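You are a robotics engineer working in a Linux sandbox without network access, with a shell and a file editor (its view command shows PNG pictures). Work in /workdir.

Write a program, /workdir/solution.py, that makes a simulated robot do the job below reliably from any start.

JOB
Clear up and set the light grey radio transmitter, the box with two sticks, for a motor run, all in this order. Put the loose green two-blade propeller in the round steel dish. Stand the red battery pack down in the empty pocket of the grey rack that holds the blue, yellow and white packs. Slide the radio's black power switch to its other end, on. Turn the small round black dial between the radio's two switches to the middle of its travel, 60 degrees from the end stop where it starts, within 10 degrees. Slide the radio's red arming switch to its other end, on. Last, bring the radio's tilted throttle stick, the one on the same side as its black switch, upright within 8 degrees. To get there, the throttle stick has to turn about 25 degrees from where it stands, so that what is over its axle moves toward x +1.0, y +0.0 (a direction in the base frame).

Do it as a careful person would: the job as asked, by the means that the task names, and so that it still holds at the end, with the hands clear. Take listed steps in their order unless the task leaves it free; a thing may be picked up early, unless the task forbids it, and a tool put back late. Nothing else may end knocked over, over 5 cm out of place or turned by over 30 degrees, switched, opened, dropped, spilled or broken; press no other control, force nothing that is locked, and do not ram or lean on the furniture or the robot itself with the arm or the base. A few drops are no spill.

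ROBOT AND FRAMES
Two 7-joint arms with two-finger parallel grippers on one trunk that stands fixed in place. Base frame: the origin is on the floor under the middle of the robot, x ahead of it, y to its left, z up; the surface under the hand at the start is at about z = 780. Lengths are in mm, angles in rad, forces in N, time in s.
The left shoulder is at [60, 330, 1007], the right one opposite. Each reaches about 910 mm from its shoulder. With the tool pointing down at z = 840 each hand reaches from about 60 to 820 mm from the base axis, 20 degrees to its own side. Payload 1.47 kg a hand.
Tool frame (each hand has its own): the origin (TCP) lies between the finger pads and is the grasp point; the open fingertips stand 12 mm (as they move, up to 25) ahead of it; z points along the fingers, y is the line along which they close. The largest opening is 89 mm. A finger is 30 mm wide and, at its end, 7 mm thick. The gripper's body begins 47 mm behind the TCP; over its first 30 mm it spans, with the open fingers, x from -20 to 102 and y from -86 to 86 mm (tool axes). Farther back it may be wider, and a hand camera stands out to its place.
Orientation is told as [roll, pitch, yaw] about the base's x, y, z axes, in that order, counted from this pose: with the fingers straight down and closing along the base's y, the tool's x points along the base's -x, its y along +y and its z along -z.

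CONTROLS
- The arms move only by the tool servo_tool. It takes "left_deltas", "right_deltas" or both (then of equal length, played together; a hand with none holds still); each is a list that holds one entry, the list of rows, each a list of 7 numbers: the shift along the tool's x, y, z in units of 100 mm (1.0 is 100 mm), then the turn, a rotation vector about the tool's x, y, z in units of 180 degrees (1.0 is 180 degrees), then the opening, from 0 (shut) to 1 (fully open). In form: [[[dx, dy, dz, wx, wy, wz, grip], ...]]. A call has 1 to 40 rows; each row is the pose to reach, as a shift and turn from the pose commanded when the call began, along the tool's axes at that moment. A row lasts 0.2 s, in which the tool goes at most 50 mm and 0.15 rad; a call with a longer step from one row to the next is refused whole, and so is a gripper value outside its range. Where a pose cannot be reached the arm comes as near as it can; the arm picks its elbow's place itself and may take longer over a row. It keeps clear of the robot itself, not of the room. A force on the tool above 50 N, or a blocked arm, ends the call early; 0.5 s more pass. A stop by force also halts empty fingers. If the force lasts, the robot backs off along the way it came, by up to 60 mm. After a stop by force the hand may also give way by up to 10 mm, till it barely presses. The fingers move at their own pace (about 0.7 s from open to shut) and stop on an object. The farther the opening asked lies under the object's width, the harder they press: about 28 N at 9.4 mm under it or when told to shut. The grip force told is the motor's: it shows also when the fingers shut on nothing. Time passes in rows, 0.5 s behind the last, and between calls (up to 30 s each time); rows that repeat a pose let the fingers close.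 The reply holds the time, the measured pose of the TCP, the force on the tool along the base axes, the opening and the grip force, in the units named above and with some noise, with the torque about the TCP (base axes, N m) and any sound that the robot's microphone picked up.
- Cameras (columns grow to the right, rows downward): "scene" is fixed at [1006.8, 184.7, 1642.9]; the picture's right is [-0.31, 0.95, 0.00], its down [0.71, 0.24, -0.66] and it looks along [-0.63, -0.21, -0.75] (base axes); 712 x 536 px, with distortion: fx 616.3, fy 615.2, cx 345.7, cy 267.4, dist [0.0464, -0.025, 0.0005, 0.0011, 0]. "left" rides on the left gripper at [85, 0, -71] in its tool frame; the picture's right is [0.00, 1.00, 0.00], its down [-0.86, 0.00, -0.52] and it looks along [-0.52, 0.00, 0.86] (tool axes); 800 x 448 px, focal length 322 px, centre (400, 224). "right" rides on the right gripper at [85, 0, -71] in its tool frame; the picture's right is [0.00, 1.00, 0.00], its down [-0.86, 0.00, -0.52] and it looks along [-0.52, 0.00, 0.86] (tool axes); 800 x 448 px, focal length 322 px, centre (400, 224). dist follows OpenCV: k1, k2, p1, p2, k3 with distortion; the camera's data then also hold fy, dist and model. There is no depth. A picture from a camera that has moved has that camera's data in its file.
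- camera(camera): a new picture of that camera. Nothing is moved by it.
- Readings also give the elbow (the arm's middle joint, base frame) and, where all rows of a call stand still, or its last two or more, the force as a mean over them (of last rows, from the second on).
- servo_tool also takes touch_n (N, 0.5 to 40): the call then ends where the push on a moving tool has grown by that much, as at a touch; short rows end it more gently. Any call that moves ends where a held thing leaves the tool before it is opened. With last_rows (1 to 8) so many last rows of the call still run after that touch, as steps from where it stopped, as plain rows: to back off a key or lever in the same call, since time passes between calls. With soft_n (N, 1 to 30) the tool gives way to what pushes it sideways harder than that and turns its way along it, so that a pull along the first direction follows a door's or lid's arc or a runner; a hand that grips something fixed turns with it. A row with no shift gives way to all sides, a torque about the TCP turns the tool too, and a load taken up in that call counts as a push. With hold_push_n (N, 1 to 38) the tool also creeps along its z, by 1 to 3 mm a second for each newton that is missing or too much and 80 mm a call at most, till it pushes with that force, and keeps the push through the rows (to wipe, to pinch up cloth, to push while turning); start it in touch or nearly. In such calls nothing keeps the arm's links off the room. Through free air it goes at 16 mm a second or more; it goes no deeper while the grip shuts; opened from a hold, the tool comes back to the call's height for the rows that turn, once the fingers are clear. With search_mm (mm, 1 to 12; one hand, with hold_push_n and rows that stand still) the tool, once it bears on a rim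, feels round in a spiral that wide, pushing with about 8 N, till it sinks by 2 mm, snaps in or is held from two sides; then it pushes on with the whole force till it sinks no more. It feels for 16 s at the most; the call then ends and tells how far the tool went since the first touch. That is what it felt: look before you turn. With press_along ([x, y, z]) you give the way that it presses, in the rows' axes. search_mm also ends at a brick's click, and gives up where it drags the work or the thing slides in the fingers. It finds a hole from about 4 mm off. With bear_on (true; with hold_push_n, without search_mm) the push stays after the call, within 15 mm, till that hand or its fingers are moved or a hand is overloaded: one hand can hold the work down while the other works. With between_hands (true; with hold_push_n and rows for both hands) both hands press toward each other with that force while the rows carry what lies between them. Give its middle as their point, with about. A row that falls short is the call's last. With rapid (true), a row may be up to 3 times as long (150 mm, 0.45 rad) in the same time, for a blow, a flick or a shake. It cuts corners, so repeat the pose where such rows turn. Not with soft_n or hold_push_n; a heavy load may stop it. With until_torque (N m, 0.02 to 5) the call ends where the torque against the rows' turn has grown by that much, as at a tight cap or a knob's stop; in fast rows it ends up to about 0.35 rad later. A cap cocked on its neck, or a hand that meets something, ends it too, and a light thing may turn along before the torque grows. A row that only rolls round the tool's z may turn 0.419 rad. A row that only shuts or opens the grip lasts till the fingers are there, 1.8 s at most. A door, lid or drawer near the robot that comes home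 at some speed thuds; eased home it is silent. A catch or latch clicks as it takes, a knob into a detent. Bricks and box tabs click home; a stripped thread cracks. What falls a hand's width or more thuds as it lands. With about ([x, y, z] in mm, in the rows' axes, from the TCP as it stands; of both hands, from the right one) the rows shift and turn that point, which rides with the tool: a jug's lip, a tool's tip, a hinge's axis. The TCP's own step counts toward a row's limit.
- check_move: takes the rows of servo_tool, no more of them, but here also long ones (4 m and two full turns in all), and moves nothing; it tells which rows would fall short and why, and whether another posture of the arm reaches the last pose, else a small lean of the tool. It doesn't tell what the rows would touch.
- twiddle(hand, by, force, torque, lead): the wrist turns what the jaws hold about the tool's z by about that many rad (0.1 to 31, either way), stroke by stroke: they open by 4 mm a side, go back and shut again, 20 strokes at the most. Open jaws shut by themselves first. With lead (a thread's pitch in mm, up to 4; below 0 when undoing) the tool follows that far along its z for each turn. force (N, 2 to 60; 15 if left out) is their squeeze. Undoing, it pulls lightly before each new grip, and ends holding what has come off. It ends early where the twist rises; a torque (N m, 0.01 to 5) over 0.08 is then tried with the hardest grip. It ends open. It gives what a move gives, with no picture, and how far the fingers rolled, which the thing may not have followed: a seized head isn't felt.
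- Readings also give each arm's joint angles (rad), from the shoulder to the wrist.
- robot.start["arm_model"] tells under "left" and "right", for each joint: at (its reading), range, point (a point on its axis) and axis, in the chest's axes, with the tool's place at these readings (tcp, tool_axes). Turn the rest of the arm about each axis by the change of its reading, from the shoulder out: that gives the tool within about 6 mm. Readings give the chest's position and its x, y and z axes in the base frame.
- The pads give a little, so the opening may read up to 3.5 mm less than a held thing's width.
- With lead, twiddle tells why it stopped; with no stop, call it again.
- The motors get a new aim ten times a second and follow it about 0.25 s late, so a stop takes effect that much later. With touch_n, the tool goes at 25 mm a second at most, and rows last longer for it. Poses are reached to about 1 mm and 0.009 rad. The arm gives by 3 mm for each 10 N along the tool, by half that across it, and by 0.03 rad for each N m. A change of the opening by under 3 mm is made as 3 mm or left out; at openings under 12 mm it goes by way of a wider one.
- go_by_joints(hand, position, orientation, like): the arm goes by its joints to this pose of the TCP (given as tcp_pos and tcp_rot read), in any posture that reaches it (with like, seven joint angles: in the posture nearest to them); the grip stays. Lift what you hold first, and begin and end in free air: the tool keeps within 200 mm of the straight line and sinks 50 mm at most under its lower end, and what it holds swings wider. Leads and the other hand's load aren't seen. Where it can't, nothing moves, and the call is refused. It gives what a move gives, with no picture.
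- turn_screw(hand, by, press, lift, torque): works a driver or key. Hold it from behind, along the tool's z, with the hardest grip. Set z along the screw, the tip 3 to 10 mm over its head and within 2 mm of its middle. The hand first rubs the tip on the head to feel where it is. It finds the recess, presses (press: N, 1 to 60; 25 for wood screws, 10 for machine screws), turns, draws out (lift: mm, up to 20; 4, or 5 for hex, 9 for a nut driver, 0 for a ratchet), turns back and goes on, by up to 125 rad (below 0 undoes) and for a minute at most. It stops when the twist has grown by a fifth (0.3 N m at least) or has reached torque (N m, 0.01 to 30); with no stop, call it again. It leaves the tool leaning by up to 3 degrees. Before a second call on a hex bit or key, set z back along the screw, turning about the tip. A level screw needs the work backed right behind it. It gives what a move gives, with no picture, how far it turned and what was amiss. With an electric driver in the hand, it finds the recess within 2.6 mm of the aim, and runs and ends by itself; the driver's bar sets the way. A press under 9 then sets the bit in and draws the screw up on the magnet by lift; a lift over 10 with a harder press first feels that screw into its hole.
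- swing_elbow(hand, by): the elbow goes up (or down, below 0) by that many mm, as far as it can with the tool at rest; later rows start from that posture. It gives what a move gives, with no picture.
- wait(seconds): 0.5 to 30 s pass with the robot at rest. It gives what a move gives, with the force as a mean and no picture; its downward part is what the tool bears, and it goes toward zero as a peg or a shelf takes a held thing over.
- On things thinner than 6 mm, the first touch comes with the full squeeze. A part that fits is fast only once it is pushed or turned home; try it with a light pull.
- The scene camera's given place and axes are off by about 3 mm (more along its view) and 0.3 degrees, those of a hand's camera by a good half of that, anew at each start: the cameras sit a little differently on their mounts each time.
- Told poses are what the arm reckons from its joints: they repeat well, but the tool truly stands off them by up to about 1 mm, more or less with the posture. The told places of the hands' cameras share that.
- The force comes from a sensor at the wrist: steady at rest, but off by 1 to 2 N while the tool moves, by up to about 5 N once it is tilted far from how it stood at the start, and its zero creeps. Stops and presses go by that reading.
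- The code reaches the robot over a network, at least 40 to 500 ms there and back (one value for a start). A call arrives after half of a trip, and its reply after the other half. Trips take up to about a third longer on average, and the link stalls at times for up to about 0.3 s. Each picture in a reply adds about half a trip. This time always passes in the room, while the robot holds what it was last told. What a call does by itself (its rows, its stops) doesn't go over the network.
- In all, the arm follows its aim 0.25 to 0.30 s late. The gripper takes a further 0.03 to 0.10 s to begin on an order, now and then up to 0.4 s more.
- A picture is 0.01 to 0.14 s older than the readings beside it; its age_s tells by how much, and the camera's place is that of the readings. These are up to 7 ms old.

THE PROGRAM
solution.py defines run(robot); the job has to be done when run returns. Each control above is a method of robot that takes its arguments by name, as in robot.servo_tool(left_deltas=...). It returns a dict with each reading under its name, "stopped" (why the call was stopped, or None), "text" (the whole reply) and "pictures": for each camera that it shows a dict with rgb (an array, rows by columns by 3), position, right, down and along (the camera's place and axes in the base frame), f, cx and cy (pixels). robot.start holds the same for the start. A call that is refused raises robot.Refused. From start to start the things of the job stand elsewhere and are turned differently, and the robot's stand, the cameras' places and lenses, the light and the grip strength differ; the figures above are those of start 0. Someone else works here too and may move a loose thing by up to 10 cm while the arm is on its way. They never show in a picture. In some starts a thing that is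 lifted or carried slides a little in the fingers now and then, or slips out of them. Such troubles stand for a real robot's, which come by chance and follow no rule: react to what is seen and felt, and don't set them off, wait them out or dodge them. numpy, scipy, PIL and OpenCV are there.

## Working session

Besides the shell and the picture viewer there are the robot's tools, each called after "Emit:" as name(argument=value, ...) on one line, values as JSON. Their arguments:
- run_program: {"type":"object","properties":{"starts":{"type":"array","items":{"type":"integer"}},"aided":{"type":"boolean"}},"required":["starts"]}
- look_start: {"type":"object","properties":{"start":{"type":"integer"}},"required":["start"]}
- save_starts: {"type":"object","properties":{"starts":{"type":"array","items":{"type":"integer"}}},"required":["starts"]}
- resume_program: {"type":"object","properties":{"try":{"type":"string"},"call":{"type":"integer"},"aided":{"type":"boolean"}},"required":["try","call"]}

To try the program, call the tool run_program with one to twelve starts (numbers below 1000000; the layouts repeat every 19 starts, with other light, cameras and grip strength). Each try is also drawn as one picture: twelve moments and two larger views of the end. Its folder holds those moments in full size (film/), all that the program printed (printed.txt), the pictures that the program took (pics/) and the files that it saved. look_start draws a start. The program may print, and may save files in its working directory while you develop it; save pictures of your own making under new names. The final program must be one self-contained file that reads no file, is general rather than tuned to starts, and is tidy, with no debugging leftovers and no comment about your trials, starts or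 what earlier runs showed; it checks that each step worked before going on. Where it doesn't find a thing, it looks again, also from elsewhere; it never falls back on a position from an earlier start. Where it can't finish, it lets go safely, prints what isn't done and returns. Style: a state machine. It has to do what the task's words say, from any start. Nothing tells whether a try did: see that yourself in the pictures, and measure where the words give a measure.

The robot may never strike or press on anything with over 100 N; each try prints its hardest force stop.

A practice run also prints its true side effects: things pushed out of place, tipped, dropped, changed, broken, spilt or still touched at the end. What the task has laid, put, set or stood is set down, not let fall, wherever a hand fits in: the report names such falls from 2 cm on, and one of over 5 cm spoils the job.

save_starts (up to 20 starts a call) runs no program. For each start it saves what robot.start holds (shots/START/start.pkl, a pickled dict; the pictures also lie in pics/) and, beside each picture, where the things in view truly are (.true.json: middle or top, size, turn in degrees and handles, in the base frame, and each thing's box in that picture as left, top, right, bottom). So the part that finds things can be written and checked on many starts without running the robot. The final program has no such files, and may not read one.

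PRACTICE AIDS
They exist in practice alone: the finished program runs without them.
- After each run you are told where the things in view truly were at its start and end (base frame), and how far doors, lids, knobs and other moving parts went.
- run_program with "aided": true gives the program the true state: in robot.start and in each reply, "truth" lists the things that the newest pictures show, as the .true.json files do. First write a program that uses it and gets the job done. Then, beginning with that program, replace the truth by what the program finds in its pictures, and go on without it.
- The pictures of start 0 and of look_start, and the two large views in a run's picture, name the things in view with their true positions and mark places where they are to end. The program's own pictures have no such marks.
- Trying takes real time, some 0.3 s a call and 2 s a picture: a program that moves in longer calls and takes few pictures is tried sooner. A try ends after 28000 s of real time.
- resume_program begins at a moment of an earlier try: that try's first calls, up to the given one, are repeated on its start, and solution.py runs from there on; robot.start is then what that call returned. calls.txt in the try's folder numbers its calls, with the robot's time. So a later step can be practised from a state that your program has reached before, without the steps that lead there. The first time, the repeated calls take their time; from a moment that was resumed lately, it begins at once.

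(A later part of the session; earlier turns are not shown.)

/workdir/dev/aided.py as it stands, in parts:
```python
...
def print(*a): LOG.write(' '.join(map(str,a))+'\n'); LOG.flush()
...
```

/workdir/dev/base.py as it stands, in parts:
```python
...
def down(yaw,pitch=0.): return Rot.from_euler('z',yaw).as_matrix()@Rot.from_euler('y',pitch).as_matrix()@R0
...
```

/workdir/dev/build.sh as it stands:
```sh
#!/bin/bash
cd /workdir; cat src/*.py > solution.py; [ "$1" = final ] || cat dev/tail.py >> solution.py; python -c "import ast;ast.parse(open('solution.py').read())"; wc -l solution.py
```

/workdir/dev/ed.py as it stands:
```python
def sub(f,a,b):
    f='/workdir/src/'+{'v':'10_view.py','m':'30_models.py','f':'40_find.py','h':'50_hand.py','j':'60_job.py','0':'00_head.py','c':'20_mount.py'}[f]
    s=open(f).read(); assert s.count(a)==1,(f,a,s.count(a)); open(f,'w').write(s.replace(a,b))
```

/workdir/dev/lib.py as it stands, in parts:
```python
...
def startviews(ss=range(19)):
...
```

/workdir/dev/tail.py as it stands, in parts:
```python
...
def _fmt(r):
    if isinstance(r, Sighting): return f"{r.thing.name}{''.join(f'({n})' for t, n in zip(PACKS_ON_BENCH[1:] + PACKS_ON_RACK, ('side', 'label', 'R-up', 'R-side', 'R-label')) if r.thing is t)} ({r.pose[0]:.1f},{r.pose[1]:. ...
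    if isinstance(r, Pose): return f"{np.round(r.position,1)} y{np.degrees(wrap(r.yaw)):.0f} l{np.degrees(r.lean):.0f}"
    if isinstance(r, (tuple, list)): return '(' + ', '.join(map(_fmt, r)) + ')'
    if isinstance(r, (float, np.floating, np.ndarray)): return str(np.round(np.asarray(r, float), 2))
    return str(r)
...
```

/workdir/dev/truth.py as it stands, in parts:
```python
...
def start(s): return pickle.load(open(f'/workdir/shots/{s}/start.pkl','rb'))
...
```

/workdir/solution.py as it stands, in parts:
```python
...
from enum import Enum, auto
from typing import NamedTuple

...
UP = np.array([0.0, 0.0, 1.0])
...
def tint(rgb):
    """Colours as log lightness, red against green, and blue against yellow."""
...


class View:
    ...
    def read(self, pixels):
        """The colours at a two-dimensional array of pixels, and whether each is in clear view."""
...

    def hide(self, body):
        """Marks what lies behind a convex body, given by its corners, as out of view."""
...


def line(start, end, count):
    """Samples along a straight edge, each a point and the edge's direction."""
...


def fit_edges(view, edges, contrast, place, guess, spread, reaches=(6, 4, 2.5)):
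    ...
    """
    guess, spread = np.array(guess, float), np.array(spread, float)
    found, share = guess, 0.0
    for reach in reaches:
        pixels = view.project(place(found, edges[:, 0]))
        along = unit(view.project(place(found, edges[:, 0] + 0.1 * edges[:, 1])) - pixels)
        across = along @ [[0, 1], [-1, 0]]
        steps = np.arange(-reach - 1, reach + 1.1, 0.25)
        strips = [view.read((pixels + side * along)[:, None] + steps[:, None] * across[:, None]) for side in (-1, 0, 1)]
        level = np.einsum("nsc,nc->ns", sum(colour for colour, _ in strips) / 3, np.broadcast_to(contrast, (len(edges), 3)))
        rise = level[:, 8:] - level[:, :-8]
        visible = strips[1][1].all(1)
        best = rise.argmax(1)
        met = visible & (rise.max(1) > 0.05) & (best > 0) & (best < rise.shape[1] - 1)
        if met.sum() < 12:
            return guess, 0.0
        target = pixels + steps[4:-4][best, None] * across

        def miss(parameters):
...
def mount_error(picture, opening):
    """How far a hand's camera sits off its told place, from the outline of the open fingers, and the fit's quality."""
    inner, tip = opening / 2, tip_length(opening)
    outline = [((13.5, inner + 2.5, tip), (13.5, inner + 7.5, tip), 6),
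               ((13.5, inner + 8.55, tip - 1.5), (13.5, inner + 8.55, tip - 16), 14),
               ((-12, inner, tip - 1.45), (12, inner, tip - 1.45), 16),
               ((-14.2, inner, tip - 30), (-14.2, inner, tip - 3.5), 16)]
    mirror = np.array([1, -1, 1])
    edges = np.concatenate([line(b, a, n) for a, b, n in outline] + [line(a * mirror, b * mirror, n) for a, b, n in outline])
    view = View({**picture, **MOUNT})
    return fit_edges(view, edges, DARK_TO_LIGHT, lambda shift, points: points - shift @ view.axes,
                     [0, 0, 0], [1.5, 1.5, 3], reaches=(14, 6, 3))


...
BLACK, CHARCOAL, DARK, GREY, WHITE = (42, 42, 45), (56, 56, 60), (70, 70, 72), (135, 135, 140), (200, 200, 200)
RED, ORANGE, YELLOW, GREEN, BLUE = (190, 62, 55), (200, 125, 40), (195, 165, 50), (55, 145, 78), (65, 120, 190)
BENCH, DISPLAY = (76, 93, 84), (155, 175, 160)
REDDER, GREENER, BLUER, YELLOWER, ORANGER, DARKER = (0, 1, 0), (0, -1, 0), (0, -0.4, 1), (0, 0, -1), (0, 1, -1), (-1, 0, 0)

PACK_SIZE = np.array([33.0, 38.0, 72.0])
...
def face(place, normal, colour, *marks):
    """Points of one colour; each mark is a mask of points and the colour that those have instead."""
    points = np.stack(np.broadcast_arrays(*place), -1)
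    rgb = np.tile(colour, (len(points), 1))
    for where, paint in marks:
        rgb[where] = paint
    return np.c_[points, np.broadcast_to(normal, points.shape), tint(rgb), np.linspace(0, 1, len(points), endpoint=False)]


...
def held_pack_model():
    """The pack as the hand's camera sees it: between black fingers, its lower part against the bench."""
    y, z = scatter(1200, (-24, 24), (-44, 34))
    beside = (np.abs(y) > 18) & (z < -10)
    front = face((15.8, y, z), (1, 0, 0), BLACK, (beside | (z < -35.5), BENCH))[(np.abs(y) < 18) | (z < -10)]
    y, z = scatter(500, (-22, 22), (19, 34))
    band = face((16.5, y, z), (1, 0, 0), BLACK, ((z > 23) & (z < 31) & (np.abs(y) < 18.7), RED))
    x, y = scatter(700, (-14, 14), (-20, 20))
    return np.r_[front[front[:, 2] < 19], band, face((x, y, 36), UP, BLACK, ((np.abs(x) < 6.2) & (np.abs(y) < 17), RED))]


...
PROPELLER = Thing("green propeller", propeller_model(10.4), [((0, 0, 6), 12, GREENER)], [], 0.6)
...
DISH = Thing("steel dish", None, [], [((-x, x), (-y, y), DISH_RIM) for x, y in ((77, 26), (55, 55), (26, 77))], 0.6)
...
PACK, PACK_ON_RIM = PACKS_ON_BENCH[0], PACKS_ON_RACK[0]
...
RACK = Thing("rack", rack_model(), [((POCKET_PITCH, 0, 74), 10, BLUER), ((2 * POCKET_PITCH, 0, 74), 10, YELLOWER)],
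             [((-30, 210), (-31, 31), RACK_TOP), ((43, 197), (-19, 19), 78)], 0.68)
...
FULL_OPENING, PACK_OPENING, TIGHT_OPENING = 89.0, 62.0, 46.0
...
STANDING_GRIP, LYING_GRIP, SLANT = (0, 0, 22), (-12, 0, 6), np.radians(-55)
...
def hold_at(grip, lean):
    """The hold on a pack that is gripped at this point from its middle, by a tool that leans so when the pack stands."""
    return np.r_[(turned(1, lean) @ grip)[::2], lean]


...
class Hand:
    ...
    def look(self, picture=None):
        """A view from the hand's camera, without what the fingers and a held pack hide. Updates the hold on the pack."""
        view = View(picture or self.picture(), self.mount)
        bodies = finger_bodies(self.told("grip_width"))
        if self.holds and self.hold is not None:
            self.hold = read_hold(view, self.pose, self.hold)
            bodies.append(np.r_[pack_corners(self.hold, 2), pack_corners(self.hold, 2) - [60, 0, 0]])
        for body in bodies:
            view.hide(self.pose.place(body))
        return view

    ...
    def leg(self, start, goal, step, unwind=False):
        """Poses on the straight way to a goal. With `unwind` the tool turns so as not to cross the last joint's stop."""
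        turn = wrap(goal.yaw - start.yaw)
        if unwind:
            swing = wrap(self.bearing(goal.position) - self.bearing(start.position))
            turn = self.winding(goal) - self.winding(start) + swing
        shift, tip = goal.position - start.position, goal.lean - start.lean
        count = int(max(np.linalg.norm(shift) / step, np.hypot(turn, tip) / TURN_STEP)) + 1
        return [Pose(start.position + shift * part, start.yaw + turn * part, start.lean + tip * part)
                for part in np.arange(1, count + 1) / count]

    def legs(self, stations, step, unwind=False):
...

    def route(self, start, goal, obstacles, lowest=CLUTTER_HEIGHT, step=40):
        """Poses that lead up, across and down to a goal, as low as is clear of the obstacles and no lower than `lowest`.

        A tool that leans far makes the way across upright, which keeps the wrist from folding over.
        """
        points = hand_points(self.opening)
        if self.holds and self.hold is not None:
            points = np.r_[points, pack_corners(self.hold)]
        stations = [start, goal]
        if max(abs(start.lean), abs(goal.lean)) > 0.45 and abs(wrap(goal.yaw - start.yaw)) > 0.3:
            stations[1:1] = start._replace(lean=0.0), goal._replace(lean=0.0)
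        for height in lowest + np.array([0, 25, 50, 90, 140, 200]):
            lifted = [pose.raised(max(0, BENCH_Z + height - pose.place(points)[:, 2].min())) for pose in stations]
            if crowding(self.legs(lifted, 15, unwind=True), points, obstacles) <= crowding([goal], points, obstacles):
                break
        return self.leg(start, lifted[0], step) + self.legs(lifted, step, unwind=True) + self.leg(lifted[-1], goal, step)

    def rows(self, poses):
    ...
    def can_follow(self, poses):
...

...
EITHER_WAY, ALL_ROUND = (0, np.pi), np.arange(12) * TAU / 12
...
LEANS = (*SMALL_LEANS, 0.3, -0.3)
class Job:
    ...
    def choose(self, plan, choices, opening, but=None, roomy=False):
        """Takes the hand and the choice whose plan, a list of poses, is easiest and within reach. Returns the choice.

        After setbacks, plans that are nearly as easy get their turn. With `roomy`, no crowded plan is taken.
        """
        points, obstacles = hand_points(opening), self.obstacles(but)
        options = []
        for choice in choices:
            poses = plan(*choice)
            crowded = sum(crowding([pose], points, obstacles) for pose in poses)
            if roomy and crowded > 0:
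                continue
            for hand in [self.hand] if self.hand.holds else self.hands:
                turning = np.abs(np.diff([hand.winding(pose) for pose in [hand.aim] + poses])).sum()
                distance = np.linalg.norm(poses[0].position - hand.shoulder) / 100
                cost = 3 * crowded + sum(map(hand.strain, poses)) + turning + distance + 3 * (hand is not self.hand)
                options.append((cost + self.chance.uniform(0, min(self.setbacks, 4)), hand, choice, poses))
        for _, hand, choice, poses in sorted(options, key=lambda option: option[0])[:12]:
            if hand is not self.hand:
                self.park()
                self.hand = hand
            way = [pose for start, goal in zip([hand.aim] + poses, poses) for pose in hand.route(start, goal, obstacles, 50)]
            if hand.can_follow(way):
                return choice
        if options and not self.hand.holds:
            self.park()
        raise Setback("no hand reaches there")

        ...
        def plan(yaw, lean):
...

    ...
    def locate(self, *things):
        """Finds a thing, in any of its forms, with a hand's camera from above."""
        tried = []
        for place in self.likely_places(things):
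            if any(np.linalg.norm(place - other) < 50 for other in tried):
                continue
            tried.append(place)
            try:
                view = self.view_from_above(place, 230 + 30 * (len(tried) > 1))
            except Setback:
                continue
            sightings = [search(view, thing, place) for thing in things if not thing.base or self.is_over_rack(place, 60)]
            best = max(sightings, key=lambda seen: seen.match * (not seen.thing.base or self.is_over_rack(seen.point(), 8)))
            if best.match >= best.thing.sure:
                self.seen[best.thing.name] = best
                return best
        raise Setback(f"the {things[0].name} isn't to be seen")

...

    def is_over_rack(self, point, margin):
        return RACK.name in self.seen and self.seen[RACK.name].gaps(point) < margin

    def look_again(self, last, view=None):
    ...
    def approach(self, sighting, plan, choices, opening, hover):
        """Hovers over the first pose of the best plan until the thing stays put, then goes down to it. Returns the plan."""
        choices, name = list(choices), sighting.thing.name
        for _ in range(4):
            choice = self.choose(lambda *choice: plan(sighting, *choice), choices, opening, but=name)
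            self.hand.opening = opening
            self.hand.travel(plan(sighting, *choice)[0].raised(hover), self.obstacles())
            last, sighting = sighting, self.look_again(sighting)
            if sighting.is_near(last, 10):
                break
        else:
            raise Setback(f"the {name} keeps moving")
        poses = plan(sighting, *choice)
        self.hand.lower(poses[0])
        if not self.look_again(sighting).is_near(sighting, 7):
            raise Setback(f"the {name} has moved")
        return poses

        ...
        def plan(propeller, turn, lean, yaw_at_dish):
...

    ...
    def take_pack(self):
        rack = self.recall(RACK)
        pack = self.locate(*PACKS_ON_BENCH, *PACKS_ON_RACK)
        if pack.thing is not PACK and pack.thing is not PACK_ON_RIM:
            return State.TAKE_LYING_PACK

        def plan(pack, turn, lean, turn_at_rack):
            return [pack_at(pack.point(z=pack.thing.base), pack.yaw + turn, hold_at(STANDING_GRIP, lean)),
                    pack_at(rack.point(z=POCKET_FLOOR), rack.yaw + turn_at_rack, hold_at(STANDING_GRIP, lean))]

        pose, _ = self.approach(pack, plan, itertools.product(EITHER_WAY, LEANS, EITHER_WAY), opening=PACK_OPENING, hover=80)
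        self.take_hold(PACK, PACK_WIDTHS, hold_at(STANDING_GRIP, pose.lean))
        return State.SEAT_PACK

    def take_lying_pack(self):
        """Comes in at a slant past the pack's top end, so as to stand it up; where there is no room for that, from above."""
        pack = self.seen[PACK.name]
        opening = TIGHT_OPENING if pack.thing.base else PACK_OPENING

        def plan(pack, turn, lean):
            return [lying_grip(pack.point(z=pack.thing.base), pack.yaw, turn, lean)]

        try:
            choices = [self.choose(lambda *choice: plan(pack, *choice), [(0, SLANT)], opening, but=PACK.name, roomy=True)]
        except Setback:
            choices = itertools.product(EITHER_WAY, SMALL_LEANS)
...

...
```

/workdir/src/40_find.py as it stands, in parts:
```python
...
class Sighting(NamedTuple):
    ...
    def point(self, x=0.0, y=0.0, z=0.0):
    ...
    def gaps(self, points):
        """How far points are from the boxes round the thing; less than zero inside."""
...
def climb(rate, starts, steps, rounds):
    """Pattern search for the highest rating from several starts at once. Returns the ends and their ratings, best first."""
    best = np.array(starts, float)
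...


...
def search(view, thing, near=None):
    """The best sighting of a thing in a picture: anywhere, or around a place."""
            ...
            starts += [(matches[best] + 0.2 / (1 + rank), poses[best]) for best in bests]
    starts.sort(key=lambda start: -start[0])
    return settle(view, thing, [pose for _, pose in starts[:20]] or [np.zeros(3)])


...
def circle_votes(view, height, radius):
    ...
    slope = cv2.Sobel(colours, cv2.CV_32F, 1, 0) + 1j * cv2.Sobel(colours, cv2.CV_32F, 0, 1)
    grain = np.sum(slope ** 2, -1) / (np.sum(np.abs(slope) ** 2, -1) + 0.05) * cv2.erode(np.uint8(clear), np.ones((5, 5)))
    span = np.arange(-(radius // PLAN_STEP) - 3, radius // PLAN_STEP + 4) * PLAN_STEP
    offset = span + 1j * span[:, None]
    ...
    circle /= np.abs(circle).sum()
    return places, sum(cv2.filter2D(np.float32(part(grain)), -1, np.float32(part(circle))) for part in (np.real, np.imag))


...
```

```bash
cd /workdir/dev && python - <<'E'
from ed import sub
sub('v','''        strips = [view.read((pixels + side * along)[:, None] + steps[:, None] * across[:, None]) for side in (-1, 0, 1)]
        level = np.einsum("nsc,nc->ns", sum(colour for colour, _ in strips) / 3, np.broadcast_to(contrast, (len(edges), 3)))
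''','''        strips = [view.read((pixels + side * along)[:, None] + steps[:, None] * across[:, None]) for side in (-1, 0, 1)]
        level = np.mean([colour for colour, _ in strips], 0) @ contrast
''')
sub('c','''    edges = np.concatenate([line(b, a, n) for a, b, n in outline] + [line(a * mirror, b * mirror, n) for a, b, n in outline])
''','''    edges = np.concatenate([line(end, start, count) for start, end, count in outline] +
                           [line(start * mirror, end * mirror, count) for start, end, count in outline])
''')
sub('m','''REDDER, GREENER, BLUER, YELLOWER, ORANGER, DARKER = (0, 1, 0), (0, -1, 0), (0, -0.4, 1), (0, 0, -1), (0, 1, -1), (-1, 0, 0)
''','''REDDER, ORANGER, YELLOWER = (0, 1, 0), (0, 1, -1), (0, 0, -1)
GREENER, BLUER, DARKER = (0, -1, 0), (0, -0.4, 1), (-1, 0, 0)
''')
sub('m','''    return np.c_[points, np.broadcast_to(normal, points.shape), tint(rgb), np.linspace(0, 1, len(points), endpoint=False)]
''','''    return np.c_[points, np.broadcast_to(normal, points.shape), tint(rgb), np.arange(len(points)) / len(points)]
''')
sub('m','''    return np.r_[front[front[:, 2] < 19], band, face((x, y, 36), UP, BLACK, ((np.abs(x) < 6.2) & (np.abs(y) < 17), RED))]
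''','''    top = face((x, y, 36), UP, BLACK, ((np.abs(x) < 6.2) & (np.abs(y) < 17), RED))
    return np.r_[front[front[:, 2] < 19], band, top]
''')
sub('f','"""Pattern search for the highest rating from several starts at once. Returns the ends and their ratings, best first."""','"""Pattern search from several guesses at once. Returns where they end and their ratings, best first."""')
sub('f','''    grain = np.sum(slope ** 2, -1) / (np.sum(np.abs(slope) ** 2, -1) + 0.05) * cv2.erode(np.uint8(clear), np.ones((5, 5)))
''','''    inside = cv2.erode(np.uint8(clear), np.ones((5, 5)))
    grain = np.sum(slope ** 2, -1) / (np.sum(np.abs(slope) ** 2, -1) + 0.05) * inside
''')
sub('f','''    return places, sum(cv2.filter2D(np.float32(part(grain)), -1, np.float32(part(circle))) for part in (np.real, np.imag))
''','''    votes = sum(cv2.filter2D(np.float32(part(grain)), -1, np.float32(part(circle))) for part in (np.real, np.imag))
    return places, votes
''')
s=open('/workdir/src/40_find.py').read()
import re
s=re.sub(r'\bstarts\b','guesses',s).replace('lambda start: -start[0]','lambda guess: -guess[0]')
open('/workdir/src/40_find.py','w').write(s)
sub('h','"""The hold on a pack that is gripped at this point from its middle, by a tool that leans so when the pack stands."""','"""The hold on a pack gripped at this point from its middle, by a tool that leans so when the pack stands."""')
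sub('h','''"""A view from the hand's camera, without what the fingers and a held pack hide. Updates the hold on the pack."""''','''"""A view from the hand's camera, without what the fingers and a held pack hide. Updates the hold."""''')
sub('h','''"""Poses on the straight way to a goal. With `unwind` the tool turns so as not to cross the last joint's stop."""''','''"""Poses on the straight way to a goal. With `unwind` the turn doesn't cross the last joint's stop."""''')
sub('h','"""Poses that lead up, across and down to a goal, as low as is clear of the obstacles and no lower than `lowest`.','"""Poses that lead up, across and down to a goal, as low as is clear of obstacles and no lower than `lowest`.')
sub('h','''        return self.leg(start, lifted[0], step) + self.legs(lifted, step, unwind=True) + self.leg(lifted[-1], goal, step)
''','''        across = self.legs(lifted, step, unwind=True)
        return self.leg(start, lifted[0], step) + across + self.leg(lifted[-1], goal, step)
''')
sub('j','''            way = [pose for start, goal in zip([hand.aim] + poses, poses) for pose in hand.route(start, goal, obstacles, 50)]
            if hand.can_follow(way):
''','''            routes = [hand.route(start, goal, obstacles, lowest=50) for start, goal in zip([hand.aim] + poses, poses)]
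            if hand.can_follow(sum(routes, [])):
''')
sub('j','''            sightings = [search(view, thing, place) for thing in things if not thing.base or self.is_over_rack(place, 60)]
            best = max(sightings, key=lambda seen: seen.match * (not seen.thing.base or self.is_over_rack(seen.point(), 8)))
''','''            sightings = [search(view, thing, place) for thing in things if self.may_rest(thing, place, 60)]
            best = max(sightings, key=lambda seen: seen.match * self.may_rest(seen.thing, seen.point(), 8))
''')
sub('j','''    def is_over_rack(self, point, margin):
        return RACK.name in self.seen and self.seen[RACK.name].gaps(point) < margin
''','''    def may_rest(self, thing, point, margin):
        """Whether a thing has something under it near a point: the bench, or else the rack."""
        return not thing.base or RACK.name in self.seen and self.seen[RACK.name].gaps(point) < margin
''')
sub('j','"""Hovers over the first pose of the best plan until the thing stays put, then goes down to it. Returns the plan."""','''"""Hovers over the best plan's first pose until the thing stays put, then goes down. Returns the plan."""''')
sub('j','''        pose, _ = self.approach(pack, plan, itertools.product(EITHER_WAY, LEANS, EITHER_WAY), opening=PACK_OPENING, hover=80)
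''','''        choices = itertools.product(EITHER_WAY, LEANS, EITHER_WAY)
        pose, _ = self.approach(pack, plan, choices, opening=PACK_OPENING, hover=80)
''')
sub('j','''"""Comes in at a slant past the pack's top end, so as to stand it up; where there is no room for that, from above."""''','''"""Comes in at a slant past the pack's top end, so as to stand it up; without room for that, from above."""''')
sub('j','''            choices = [self.choose(lambda *choice: plan(pack, *choice), [(0, SLANT)], opening, but=PACK.name, roomy=True)]
''','''            choices = [self.choose(partial(plan, pack), [(0, SLANT)], opening, but=PACK.name, roomy=True)]
''')
sub('j','self.choose(lambda *choice: plan(sighting, *choice), choices, opening, but=name)','self.choose(partial(plan, sighting), choices, opening, but=name)')
sub('0','from typing import','from functools import partial\nfrom typing import')
E
sed -i 's/zip(PACKS_ON_BENCH\[1:\]/zip(PACKS_ON_BENCH[1:]/' tail.py; cd ..; dev/build.sh final; awk 'length>120{print NR": "length": "$0}' solution.py; grep -n -i "start" solution.py | cut -c1-110 | head -40; cd dev; python - <<'E'
from lib import *
d=start(3); print(mount_error(d['pictures']['left'],d['left_grip_width']))
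for v in list(startviews([3])):
    print(v.name,[(t.name,np.round(search(v,t).pose,1).tolist(),round(search(v,t).match,2)) for t in (DISH,PROPELLER,PACK)])
E
```

```text
1280 solution.py
93:def line(start, end, count):
95:    start, end = np.array(start, float), np.array(end, float)
96:    points = start + np.linspace(0, 1, count)[:, None] * (end - start)
97:    return np.stack([points, np.broadcast_to(unit(end - start), points.shape)], 1)
152:    edges = np.concatenate([line(end, start, count) for start, end, count in outline] +
153:                           [line(start * mirror, end * mirror, count) for start, end, count in outline])
633:        self.robot, self.side, self.reading = robot, side, robot.start
635:        self.shoulder = np.add(robot.start["chest position"], robot.start["arm_model"][side]["point"][0])
695:    def leg(self, start, goal, step, unwind=False):
697:        turn = wrap(goal.yaw - start.yaw)
699:            swing = wrap(self.bearing(goal.position) - self.bearing(start.position))
700:            turn = self.winding(goal) - self.winding(start) + swing
701:        shift, tip = goal.position - start.position, goal.lean - start.lean
703:        return [Pose(start.position + shift * part, start.yaw + turn * part, start.lean + tip * part)
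707:        return [pose for start, goal in zip(stations, stations[1:]) for pose in self.leg(start, goal, step
709:    def route(self, start, goal, obstacles, lowest=CLUTTER_HEIGHT, step=40):
717:        stations = [start, goal]
718:        if max(abs(start.lean), abs(goal.lean)) > 0.45 and abs(wrap(goal.yaw - start.yaw)) > 0.3:
719:            stations[1:1] = start._replace(lean=0.0), goal._replace(lean=0.0)
725:        return self.leg(start, lifted[0], step) + across + self.leg(lifted[-1], goal, step)
847:        self.switch_starts = {}
925:            routes = [hand.route(start, goal, obstacles, lowest=50) for start, goal in zip([hand.aim] + po
1033:        views = [View(self.robot.start["pictures"]["scene"])]
1039:                hand.calibrate(self.robot.start["pictures"][hand.side])
1223:        return offset * self.switch_starts.setdefault(switch, np.sign(offset)) < -2.5
1231:        middle, end = SWITCHES[switch][0] * SWITCH_MIDDLE, self.switch_starts[switch]
1268:        start = upright + STICK_LENGTH * abs(np.sin(self.stick_tilt)) + 11
1272:                    for offset in (start, upright, upright + 9)]
(array([ 0.88627073,  0.92317791, -2.70254486]), np.float64(0.8461538461538461))
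3/scene [('steel dish', [637.5, -447.5, 0.0], np.float32(0.99)), ('green propeller', [477.8, -217.8, 4.0], np.float64(0.71)), ('red pack', [526.9, 273.2, 1.4], np.float64(0.7))]
3/left [('steel dish', [630.0, 40.0, 0.0], np.float32(0.37)), ('green propeller', [475.6, -213.9, 0.8], np.float64(0.63)), ('red pack', [528.5, 268.1, 4.6], np.float64(0.83))]
3/right [('steel dish', [632.5, -447.5, 0.0], np.float32(0.47)), ('green propeller', [476.0, -217.2, 0.8], np.float64(0.75)), ('red pack', [529.1, 270.1, 4.5], np.float64(0.8))]
```

```bash
cd /workdir; rm -rf src_v4; cp -r src src_v4; dev/build.sh
```

```text
1333 solution.py
```

Emit:
run_program(starts=[38,39,40,41,42,43,44,45,50,52,54,56])

```text
start 38: the program ran to its end; ended at 197 s after 109 calls; force stops 0; side effects: none; picture: runs/019_start38/film.png
truly, at the start (base frame, mm): two-blade test propeller middle [280.0, -336.0, 786.0], turned -67.0 degrees; dish top [535.0, -450.0, 794.0], turned -90.0 degrees; flight pack middle [445.0, 331.0, 816.0], turned 179.0 degrees; first rack pocket top [522.0, 340.0, 786.0], turned 29.0 degrees; radio power switch middle [590.0, 70.0, 828.0], slid to 0.0 (shut 0.0, open 12.0); model dial middle [580.0, 10.0, 830.0], turned to -60.0 degrees (shut -60.0, open 60.0); arming switch middle [590.0, -38.0, 828.0], slid to 0.0 (shut 0.0, open 12.0); throttle stick middle [521.0, 62.0, 846.0], turned to -25.0 degrees (shut -25.0, open 25.0); roll stick middle [534.0, -42.0, 849.0], turned to 0.0 degrees (shut -25.0, open 25.0); pitch gimbal middle [534.0, -42.0, 818.0], turned to -0.0 degrees (shut -25.0, open 25.0); radio transmitter middle [583.0, 10.0, 804.0], turned -90.0 degrees; yaw gimbal middle [534.0, 62.0, 818.0], turned to 0.0 degrees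 (shut -25.0, open 25.0); cell checker middle [550.0, -250.0, 794.0], turned -90.0 degrees; radio battery middle [626.0, -35.0, 803.0], turned -90.0 degrees; wire offcut middle [618.0, -174.0, 781.0], turned 35.0 degrees; alcohol spray bottle trigger middle [260.0, -469.0, 960.0], turned to -0.0 degrees (shut 0.0, open 20.0)
truly, at the end (base frame, mm): two-blade test propeller middle [535.0, -451.0, 800.0], turned -68.0 degrees; dish top [535.0, -450.0, 794.0], turned -90.0 degrees; flight pack middle [524.0, 340.0, 822.0], turned -151.0 degrees; first rack pocket top [522.0, 340.0, 786.0], turned 29.0 degrees; radio power switch middle [591.0, 58.0, 828.0], slid to 12.0 (shut 0.0, open 12.0); model dial middle [580.0, 10.0, 830.0], turned to 0.4 degrees (shut -60.0, open 60.0); arming switch middle [590.0, -50.0, 828.0], slid to 12.0 (shut 0.0, open 12.0); throttle stick middle [534.0, 62.0, 849.0], turned to -0.8 degrees (shut -25.0, open 25.0); alcohol spray bottle trigger middle [260.0, -469.0, 960.0], turned to -0.0 degrees (shut 0.0, open 20.0); alcohol spray bottle middle [260.0, -500.0, 892.0], turned -90.0 degrees; sponge middle [385.0, -490.0, 796.0]; flight pack middle [575.0, 369.0, 822.0], turned 29.0 degrees; steel parts dish middle [535.0, -450.0, 801.0], turned -90.0 degrees; cell checker middle [550.0, -250.0, 794.0], turned -90.0 degrees; flight pack middle [627.0, 399.0, 822.0], turned 29.0 degrees; battery rack middle [601.0, 384.0, 794.0], turned 29.0 degrees
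truly, parts that move: radio power switch slides from 0 (shut) to 12 (open) mm: 0 at the start, 0 to 12 on the way, 12 at the end; model dial turns from -60 (shut) to 60 (open) degrees: -60 at the start, -60 to 0.5 on the way, 0.4 at the end; arming switch slides from 0 (shut) to 12 (open) mm: 0 at the start, 0 to 12 on the way, 12 at the end; throttle stick turns from -25 (shut) to 25 (open) degrees: -25 at the start, -25 to -0.8 on the way, -0.8 at the end; roll stick turns from -25 (shut) to 25 (open) degrees: 0 at the start, 0 to 0 on the way, -0 at the end; pitch gimbal turns from -25 (shut) to 25 (open) degrees: -0 at the start, -0 to -0 on the way, 0 at the end; yaw gimbal turns from -25 (shut) to 25 (open) degrees: 0 at the start, -0.1 to 0 on the way, -0.1 at the end; alcohol spray bottle trigger turns from 0 (shut) to 20 (open) degrees: -0 at the start, -0 to -0 on the way, -0 at the end
All steps are done.

start 39: the program ran to its end; ended at 194 s after 111 calls; force stops 0; side effects: none; picture: runs/019_start39/film.png
truly, at the start (base frame, mm): two-blade test propeller middle [371.0, -449.0, 786.0], turned 35.0 degrees; dish top [535.0, -550.0, 794.0], turned -90.0 degrees; flight pack middle [356.0, 162.0, 816.0], turned 10.0 degrees; first rack pocket top [642.0, 174.0, 786.0], turned 158.0 degrees; radio power switch middle [590.0, -30.0, 828.0], slid to 0.0 (shut 0.0, open 12.0); model dial middle [580.0, -90.0, 830.0], turned to -60.0 degrees (shut -60.0, open 60.0); arming switch middle [590.0, -138.0, 828.0], slid to 0.0 (shut 0.0, open 12.0); throttle stick middle [521.0, -38.0, 846.0], turned to -25.0 degrees (shut -25.0, open 25.0); roll stick middle [534.0, -142.0, 849.0], turned to 0.0 degrees (shut -25.0, open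 25.0); alcohol spray bottle trigger middle [260.0, -569.0, 960.0], turned to -0.0 degrees (shut 0.0, open 20.0); pitch gimbal middle [534.0, -142.0, 818.0], turned to -0.0 degrees (shut -25.0, open 25.0); yaw gimbal middle [534.0, -38.0, 818.0], turned to 0.0 degrees (shut -25.0, open 25.0); cell checker middle [550.0, -350.0, 794.0], turned -90.0 degrees; flight pack middle [476.0, 242.0, 822.0], turned 158.0 degrees; flight pack middle [531.0, 219.0, 822.0], turned 158.0 degrees; flight pack middle [587.0, 197.0, 822.0], turned 158.0 degrees
truly, at the end (base frame, mm): two-blade test propeller middle [535.0, -550.0, 800.0], turned 34.0 degrees; dish top [535.0, -550.0, 794.0], turned -90.0 degrees; flight pack middle [642.0, 173.0, 822.0], turned 158.0 degrees; first rack pocket top [642.0, 174.0, 786.0], turned 158.0 degrees; radio power switch middle [590.0, -42.0, 828.0], slid to 12.0 (shut 0.0, open 12.0); model dial middle [580.0, -90.0, 830.0], turned to -0.3 degrees (shut -60.0, open 60.0); arming switch middle [590.0, -150.0, 828.0], slid to 12.0 (shut 0.0, open 12.0); throttle stick middle [534.0, -38.0, 849.0], turned to 0.5 degrees (shut -25.0, open 25.0); alcohol spray bottle trigger middle [260.0, -569.0, 960.0], turned to -0.0 degrees (shut 0.0, open 20.0); flight pack middle [476.0, 242.0, 822.0], turned 158.0 degrees; flight pack middle [531.0, 219.0, 822.0], turned 158.0 degrees; alcohol spray bottle middle [260.0, -600.0, 892.0], turned -90.0 degrees; roll stick middle [534.0, -142.0, 849.0], turned to -0.0 degrees (shut -25.0, open 25.0); cell checker middle [550.0, -350.0, 794.0], turned -90.0 degrees; pitch gimbal middle [534.0, -142.0, 818.0], turned to 0.0 degrees (shut -25.0, open 25.0); flight pack middle [587.0, 197.0, 822.0], turned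 158.0 degrees
truly, parts that move: radio power switch slides from 0 (shut) to 12 (open) mm: 0 at the start, 0 to 12 on the way, 12 at the end; model dial turns from -60 (shut) to 60 (open) degrees: -60 at the start, -60 to -0.3 on the way, -0.3 at the end; arming switch slides from 0 (shut) to 12 (open) mm: 0 at the start, 0 to 12 on the way, 12 at the end; throttle stick turns from -25 (shut) to 25 (open) degrees: -25 at the start, -25 to 0.5 on the way, 0.5 at the end; roll stick turns from -25 (shut) to 25 (open) degrees: 0 at the start, 0 to 0 on the way, -0 at the end; alcohol spray bottle trigger turns from 0 (shut) to 20 (open) degrees: -0 at the start, -0 to -0 on the way, -0 at the end; pitch gimbal turns from -25 (shut) to 25 (open) degrees: -0 at the start, -0 to -0 on the way, 0 at the end; yaw gimbal turns from -25 (shut) to 25 (open) degrees: 0 at the start, 0 to 0.3 on the way, 0.3 at the end
All steps are done.

start 40: the program ran to its end; ended at 206 s after 120 calls; force stops 0; side effects: none; picture: runs/019_start40/film.png
truly, at the start (base frame, mm): two-blade test propeller middle [311.0, -177.0, 786.0], turned -3.0 degrees; dish top [585.0, -550.0, 794.0], turned -90.0 degrees; flight pack middle [388.0, 56.0, 816.0], turned -176.0 degrees; first rack pocket top [539.0, 365.0, 786.0], turned -14.0 degrees; radio power switch middle [640.0, -30.0, 828.0], slid to 0.0 (shut 0.0, open 12.0); model dial middle [630.0, -90.0, 830.0], turned to -60.0 degrees (shut -60.0, open 60.0); arming switch middle [640.0, -138.0, 828.0], slid to 0.0 (shut 0.0, open 12.0); throttle stick middle [571.0, -38.0, 846.0], turned to -25.0 degrees (shut -25.0, open 25.0); roll stick middle [584.0, -142.0, 849.0], turned to 0.0 degrees (shut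 -25.0, open 25.0); pitch gimbal middle [584.0, -142.0, 818.0], turned to -0.0 degrees (shut -25.0, open 25.0); alcohol spray bottle trigger middle [310.0, -569.0, 960.0], turned to -0.0 degrees (shut 0.0, open 20.0); cell checker middle [600.0, -350.0, 794.0], turned -90.0 degrees; radio transmitter middle [633.0, -90.0, 804.0], turned -90.0 degrees; yaw gimbal middle [584.0, -38.0, 818.0], turned to 0.0 degrees (shut -25.0, open 25.0); wire offcut middle [668.0, -274.0, 781.0], turned 35.0 degrees; radio battery middle [676.0, -135.0, 803.0], turned -90.0 degrees
truly, at the end (base frame, mm): two-blade test propeller middle [584.0, -549.0, 800.0], turned -33.0 degrees; dish top [585.0, -550.0, 794.0], turned -90.0 degrees; flight pack middle [540.0, 364.0, 822.0], turned -13.0 degrees; first rack pocket top [539.0, 365.0, 786.0], turned -14.0 degrees; radio power switch middle [640.0, -42.0, 828.0], slid to 12.0 (shut 0.0, open 12.0); model dial middle [630.0, -90.0, 830.0], turned to 0.0 degrees (shut -60.0, open 60.0); arming switch middle [640.0, -150.0, 828.0], slid to 12.0 (shut 0.0, open 12.0); throttle stick middle [584.0, -38.0, 849.0], turned to -0.5 degrees (shut -25.0, open 25.0); alcohol spray bottle trigger middle [310.0, -569.0, 960.0], turned to -0.0 degrees (shut 0.0, open 20.0); alcohol spray bottle middle [310.0, -600.0, 892.0], turned -90.0 degrees; flight pack middle [597.0, 350.0, 822.0], turned -14.0 degrees; roll stick middle [584.0, -142.0, 849.0], turned to -0.0 degrees (shut -25.0, open 25.0); cell checker middle [600.0, -350.0, 794.0], turned -90.0 degrees; sponge middle [435.0, -590.0, 796.0]; pitch gimbal middle [584.0, -142.0, 818.0], turned to 0.0 degrees (shut -25.0, open 25.0); battery rack middle [626.0, 343.0, 794.0], turned -14.0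 degrees
truly, parts that move: radio power switch slides from 0 (shut) to 12 (open) mm: 0 at the start, 0 to 12 on the way, 12 at the end; model dial turns from -60 (shut) to 60 (open) degrees: -60 at the start, -60 to 0 on the way, 0 at the end; arming switch slides from 0 (shut) to 12 (open) mm: 0 at the start, 0 to 12 on the way, 12 at the end; throttle stick turns from -25 (shut) to 25 (open) degrees: -25 at the start, -25 to -0.5 on the way, -0.5 at the end; roll stick turns from -25 (shut) to 25 (open) degrees: 0 at the start, -0.1 to 0 on the way, -0 at the end; pitch gimbal turns from -25 (shut) to 25 (open) degrees: -0 at the start, -0 to -0 on the way, 0 at the end; alcohol spray bottle trigger turns from 0 (shut) to 20 (open) degrees: -0 at the start, -0 to -0 on the way, -0 at the end; yaw gimbal turns from -25 (shut) to 25 (open) degrees: 0 at the start, 0 to 0.2 on the way, 0.2 at the end
TAKE_PROPELLER: the green propeller has moved
All steps are done.

start 41: the program ran to its end; ended at 232 s after 110 calls; force stops 0; side effects: none; picture: runs/019_start41/film.png
truly, at the start (base frame, mm): two-blade test propeller middle [477.0, -219.0, 786.0], turned 49.0 degrees; dish top [635.0, -450.0, 794.0], turned -90.0 degrees; flight pack middle [529.0, 269.0, 816.0], turned 81.0 degrees; first rack pocket top [514.0, 509.0, 786.0], turned -40.0 degrees; radio power switch middle [690.0, 70.0, 828.0], slid to 0.0 (shut 0.0, open 12.0); model dial middle [680.0, 10.0, 830.0], turned to -60.0 degrees (shut -60.0, open 60.0); arming switch middle [690.0, -38.0, 828.0], slid to 0.0 (shut 0.0, open 12.0); throttle stick middle [621.0, 62.0, 846.0], turned to -25.0 degrees (shut -25.0, open 25.0); alcohol spray bottle trigger middle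 [360.0, -469.0, 960.0], turned to -0.0 degrees (shut 0.0, open 20.0); roll stick middle [634.0, -42.0, 849.0], turned to 0.0 degrees (shut -25.0, open 25.0)
truly, at the end (base frame, mm): two-blade test propeller middle [634.0, -451.0, 800.0], turned 18.0 degrees; dish top [635.0, -450.0, 794.0], turned -90.0 degrees; flight pack middle [514.0, 508.0, 822.0], turned 140.0 degrees; radio power switch middle [690.0, 57.0, 828.0], slid to 12.0 (shut 0.0, open 12.0); model dial middle [680.0, 9.0, 830.0], turned to -0.1 degrees (shut -60.0, open 60.0); arming switch middle [690.0, -51.0, 828.0], slid to 12.0 (shut 0.0, open 12.0); throttle stick middle [635.0, 61.0, 849.0], turned to 1.5 degrees (shut -25.0, open 25.0); alcohol spray bottle trigger middle [360.0, -469.0, 960.0], turned to -0.0 degrees (shut 0.0, open 20.0); alcohol spray bottle middle [360.0, -500.0, 892.0], turned -90.0 degrees; sponge middle [485.0, -490.0, 796.0]; flight pack middle [560.0, 470.0, 822.0], turned -40.0 degrees; flight pack middle [606.0, 432.0, 822.0], turned -40.0 degrees; battery rack middle [583.0, 451.0, 794.0], turned -40.0 degrees; flight pack middle [652.0, 393.0, 822.0], turned -40.0 degrees; steel parts dish middle [635.0, -450.0, 801.0], turned -90.0 degrees
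truly, parts that move: radio power switch slides from 0 (shut) to 12 (open) mm: 0 at the start, 0 to 12 on the way, 12 at the end; model dial turns from -60 (shut) to 60 (open) degrees: -60 at the start, -60 to -0 on the way, -0.1 at the end; arming switch slides from 0 (shut) to 12 (open) mm: 0 at the start, 0 to 12 on the way, 12 at the end; throttle stick turns from -25 (shut) to 25 (open) degrees: -25 at the start, -25 to 1.5 on the way, 1.5 at the end; alcohol spray bottle trigger turns from 0 (shut) to 20 (open) degrees: -0 at the start, -0 to -0 on the way, -0 at the end; roll stick turns from -25 (shut) to 25 (open) degrees: 0 at the start, 0 to 0.1 on the way, 0.1 at the end; yellow-ringed motor bell turns from 0 (shut) to 360 (open) degrees: 0 at the start, 0 to 0 on the way, 0 at the end; pitch gimbal turns from -25 (shut) to 25 (open) degrees: -0 at the start, -0.1 to -0 on the way, -0.1 at the end
All steps are done.

start 42: the program ran to its end; ended at 201 s after 120 calls; force stops 0; side effects: none; picture: runs/019_start42/film.png
truly, at the start (base frame, mm): two-blade test propeller middle [479.0, -461.0, 786.0], turned 35.0 degrees; dish top [632.0, -471.0, 794.0], turned -178.0 degrees; flight pack middle [495.0, 22.0, 816.0], turned -109.0 degrees; first rack pocket top [657.0, 175.0, 786.0], turned 117.0 degrees; radio power switch middle [690.0, -30.0, 828.0], slid to 0.0 (shut 0.0, open 12.0); model dial middle [680.0, -90.0, 830.0], turned to -60.0 degrees (shut -60.0, open 60.0); arming switch middle [690.0, -138.0, 828.0], slid to 0.0 (shut 0.0, open 12.0); throttle stick middle [621.0, -38.0, 846.0], turned to -25.0 degrees (shut -25.0, open 25.0); alcohol spray bottle trigger middle [360.0, -569.0, 960.0], turned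 to -0.0 degrees (shut 0.0, open 20.0); roll stick middle [634.0, -142.0, 849.0], turned to 0.0 degrees (shut -25.0, open 25.0); pitch gimbal middle [634.0, -142.0, 818.0], turned to -0.0 degrees (shut -25.0, open 25.0); alcohol spray bottle middle [360.0, -600.0, 892.0], turned -90.0 degrees; cell checker middle [650.0, -350.0, 794.0], turned -90.0 degrees; radio transmitter middle [683.0, -90.0, 804.0], turned -90.0 degrees; yaw gimbal middle [634.0, -38.0, 818.0], turned to 0.0 degrees (shut -25.0, open 25.0)
truly, at the end (base frame, mm): two-blade test propeller middle [629.0, -469.0, 800.0], turned 4.0 degrees; dish top [632.0, -471.0, 794.0], turned -178.0 degrees; flight pack middle [658.0, 173.0, 822.0], turned -63.0 degrees; first rack pocket top [657.0, 175.0, 786.0], turned 117.0 degrees; radio power switch middle [690.0, -42.0, 828.0], slid to 12.0 (shut 0.0, open 12.0); model dial middle [680.0, -90.0, 830.0], turned to -0.3 degrees (shut -60.0, open 60.0); arming switch middle [690.0, -150.0, 828.0], slid to 12.0 (shut 0.0, open 12.0); throttle stick middle [634.0, -38.0, 849.0], turned to 0.5 degrees (shut -25.0, open 25.0); alcohol spray bottle trigger middle [360.0, -569.0, 960.0], turned to -0.0 degrees (shut 0.0, open 20.0); alcohol spray bottle middle [360.0, -600.0, 892.0], turned -90.0 degrees; flight pack middle [575.0, 335.0, 822.0], turned 117.0 degrees; flight pack middle [602.0, 282.0, 822.0], turned 117.0 degrees; flight pack middle [630.0, 228.0, 822.0], turned 117.0 degrees; battery rack middle [616.0, 255.0, 794.0], turned 117.0 degrees; sponge middle [485.0, -590.0, 796.0]; roll stick middle [634.0, -142.0, 849.0], turned to -0.0 degrees (shut -25.0, open 25.0)
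truly, parts that move: radio power switch slides from 0 (shut) to 12 (open) mm: 0 at the start, 0 to 12 on the way, 12 at the end; model dial turns from -60 (shut) to 60 (open) degrees: -60 at the start, -60 to -0.3 on the way, -0.3 at the end; arming switch slides from 0 (shut) to 12 (open) mm: 0 at the start, 0 to 12 on the way, 12 at the end; throttle stick turns from -25 (shut) to 25 (open) degrees: -25 at the start, -25 to 0.5 on the way, 0.5 at the end; alcohol spray bottle trigger turns from 0 (shut) to 20 (open) degrees: -0 at the start, -0 to -0 on the way, -0 at the end; roll stick turns from -25 (shut) to 25 (open) degrees: 0 at the start, 0 to 0 on the way, -0 at the end; pitch gimbal turns from -25 (shut) to 25 (open) degrees: -0 at the start, -0 to -0 on the way, 0 at the end; yaw gimbal turns from -25 (shut) to 25 (open) degrees: 0 at the start, -0.2 to 0 on the way, -0.2 at the end
TAKE_PROPELLER: the green propeller has moved
All steps are done.

start 43: the program ran to its end; ended at 190 s after 109 calls; force stops 0; side effects: none; picture: runs/019_start43/film.png
truly, at the start (base frame, mm): two-blade test propeller middle [235.0, -286.0, 786.0], turned 116.0 degrees; dish top [526.0, -530.0, 794.0], turned 89.0 degrees; flight pack middle [399.0, 74.0, 816.0], turned 171.0 degrees; first rack pocket top [448.0, 249.0, 786.0], turned 66.0 degrees; radio power switch middle [590.0, 20.0, 828.0], slid to 0.0 (shut 0.0, open 12.0); model dial middle [580.0, -40.0, 830.0], turned to -60.0 degrees (shut -60.0, open 60.0); arming switch middle [590.0, -88.0, 828.0], slid to 0.0 (shut 0.0, open 12.0); throttle stick middle [521.0, 12.0, 846.0], turned to -25.0 degrees (shut -25.0, open 25.0); yaw gimbal middle [534.0, 12.0, 818.0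], turned to 0.0 degrees (shut -25.0, open 25.0); roll stick middle [534.0, -92.0, 849.0], turned to 0.0 degrees (shut -25.0, open 25.0); radio transmitter middle [583.0, -40.0, 804.0], turned -90.0 degrees; pitch gimbal middle [534.0, -92.0, 818.0], turned to -0.0 degrees (shut -25.0, open 25.0); flight pack middle [472.0, 304.0, 822.0], turned 66.0 degrees; alcohol spray bottle trigger middle [260.0, -519.0, 960.0], turned to -0.0 degrees (shut 0.0, open 20.0); flight pack middle [496.0, 358.0, 822.0], turned 66.0 degrees; battery rack middle [484.0, 331.0, 794.0], turned 66.0 degrees
truly, at the end (base frame, mm): two-blade test propeller middle [528.0, -532.0, 800.0], turned 86.0 degrees; dish top [526.0, -530.0, 794.0], turned 89.0 degrees; flight pack middle [448.0, 248.0, 822.0], turned -114.0 degrees; first rack pocket top [448.0, 249.0, 786.0], turned 66.0 degrees; radio power switch middle [591.0, 8.0, 828.0], slid to 12.0 (shut 0.0, open 12.0); model dial middle [580.0, -40.0, 830.0], turned to 0.0 degrees (shut -60.0, open 60.0); arming switch middle [590.0, -100.0, 828.0], slid to 12.0 (shut 0.0, open 12.0); throttle stick middle [535.0, 12.0, 849.0], turned to 0.7 degrees (shut -25.0, open 25.0); alcohol spray bottle trigger middle [260.0, -519.0, 960.0], turned to -0.0 degrees (shut 0.0, open 20.0); flight pack middle [472.0, 304.0, 822.0], turned 66.0 degrees; flight pack middle [496.0, 358.0, 822.0], turned 66.0 degrees; alcohol spray bottle middle [260.0, -550.0, 892.0], turned -90.0 degrees; battery rack middle [484.0, 331.0, 794.0], turned 66.0 degrees; flight pack middle [520.0, 413.0, 822.0], turned 66.0 degrees; sponge middle [385.0, -540.0, 796.0]; cell checker middle [550.0, -300.0, 794.0], turned -90.0 degrees
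truly, parts that move: radio power switch slides from 0 (shut) to 12 (open) mm: 0 at the start, 0 to 12 on the way, 12 at the end; model dial turns from -60 (shut) to 60 (open) degrees: -60 at the start, -60 to 0.1 on the way, 0 at the end; arming switch slides from 0 (shut) to 12 (open) mm: 0 at the start, 0 to 12 on the way, 12 at the end; throttle stick turns from -25 (shut) to 25 (open) degrees: -25 at the start, -25 to 0.7 on the way, 0.7 at the end; yaw gimbal turns from -25 (shut) to 25 (open) degrees: 0 at the start, 0 to 0 on the way, 0 at the end; roll stick turns from -25 (shut) to 25 (open) degrees: 0 at the start, 0 to 0.1 on the way, 0 at the end; pitch gimbal turns from -25 (shut) to 25 (open) degrees: -0 at the start, -0 to 0.1 on the way, 0.1 at the end; alcohol spray bottle trigger turns from 0 (shut) to 20 (open) degrees: -0 at the start, -0 to -0 on the way, -0 at the end
All steps are done.

start 44: the program ran to its end; ended at 188 s after 109 calls; force stops 0; side effects: none; picture: runs/019_start44/film.png
truly, at the start (base frame, mm): two-blade test propeller middle [385.0, -350.0, 786.0], turned 11.0 degrees; dish top [585.0, -450.0, 794.0], turned -90.0 degrees; flight pack middle [311.0, 450.0, 816.0], turned 100.0 degrees; first rack pocket top [625.0, 467.0, 786.0], turned -67.0 degrees; radio power switch middle [640.0, 70.0, 828.0], slid to 0.0 (shut 0.0, open 12.0); model dial middle [630.0, 10.0, 830.0], turned to -60.0 degrees (shut -60.0, open 60.0); arming switch middle [640.0, -38.0, 828.0], slid to 0.0 (shut 0.0, open 12.0); throttle stick middle [571.0, 62.0, 846.0], turned to -25.0 degrees (shut -25.0, open 25.0); alcohol spray bottle trigger middle [310.0, -469.0, 960.0], turned to -0.0 degrees (shut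 0.0, open 20.0); roll stick middle [584.0, -42.0, 849.0], turned to 0.0 degrees (shut -25.0, open 25.0); yaw gimbal middle [584.0, 62.0, 818.0], turned to 0.0 degrees (shut -25.0, open 25.0); pitch gimbal middle [584.0, -42.0, 818.0], turned to -0.0 degrees (shut -25.0, open 25.0); cell checker middle [600.0, -250.0, 794.0], turned -90.0 degrees; radio transmitter middle [633.0, 10.0, 804.0], turned -90.0 degrees; alcohol spray bottle middle [310.0, -500.0, 892.0], turned -90.0 degrees
truly, at the end (base frame, mm): two-blade test propeller middle [584.0, -451.0, 800.0], turned 10.0 degrees; dish top [585.0, -450.0, 794.0], turned -90.0 degrees; flight pack middle [625.0, 467.0, 822.0], turned 113.0 degrees; radio power switch middle [640.0, 58.0, 828.0], slid to 12.0 (shut 0.0, open 12.0); model dial middle [630.0, 10.0, 830.0], turned to 0.3 degrees (shut -60.0, open 60.0); arming switch middle [640.0, -50.0, 828.0], slid to 12.0 (shut 0.0, open 12.0); throttle stick middle [584.0, 62.0, 849.0], turned to -0.6 degrees (shut -25.0, open 25.0); alcohol spray bottle trigger middle [310.0, -469.0, 960.0], turned to -0.0 degrees (shut 0.0, open 20.0); alcohol spray bottle middle [310.0, -500.0, 892.0], turned -90.0 degrees; sponge middle [435.0, -490.0, 796.0]; steel parts dish middle [585.0, -450.0, 801.0], turned -90.0 degrees; cell checker middle [600.0, -250.0, 794.0], turned -90.0 degrees; flight pack middle [648.0, 412.0, 822.0], turned -67.0 degrees; flight pack middle [672.0, 356.0, 822.0], turned -67.0 degrees
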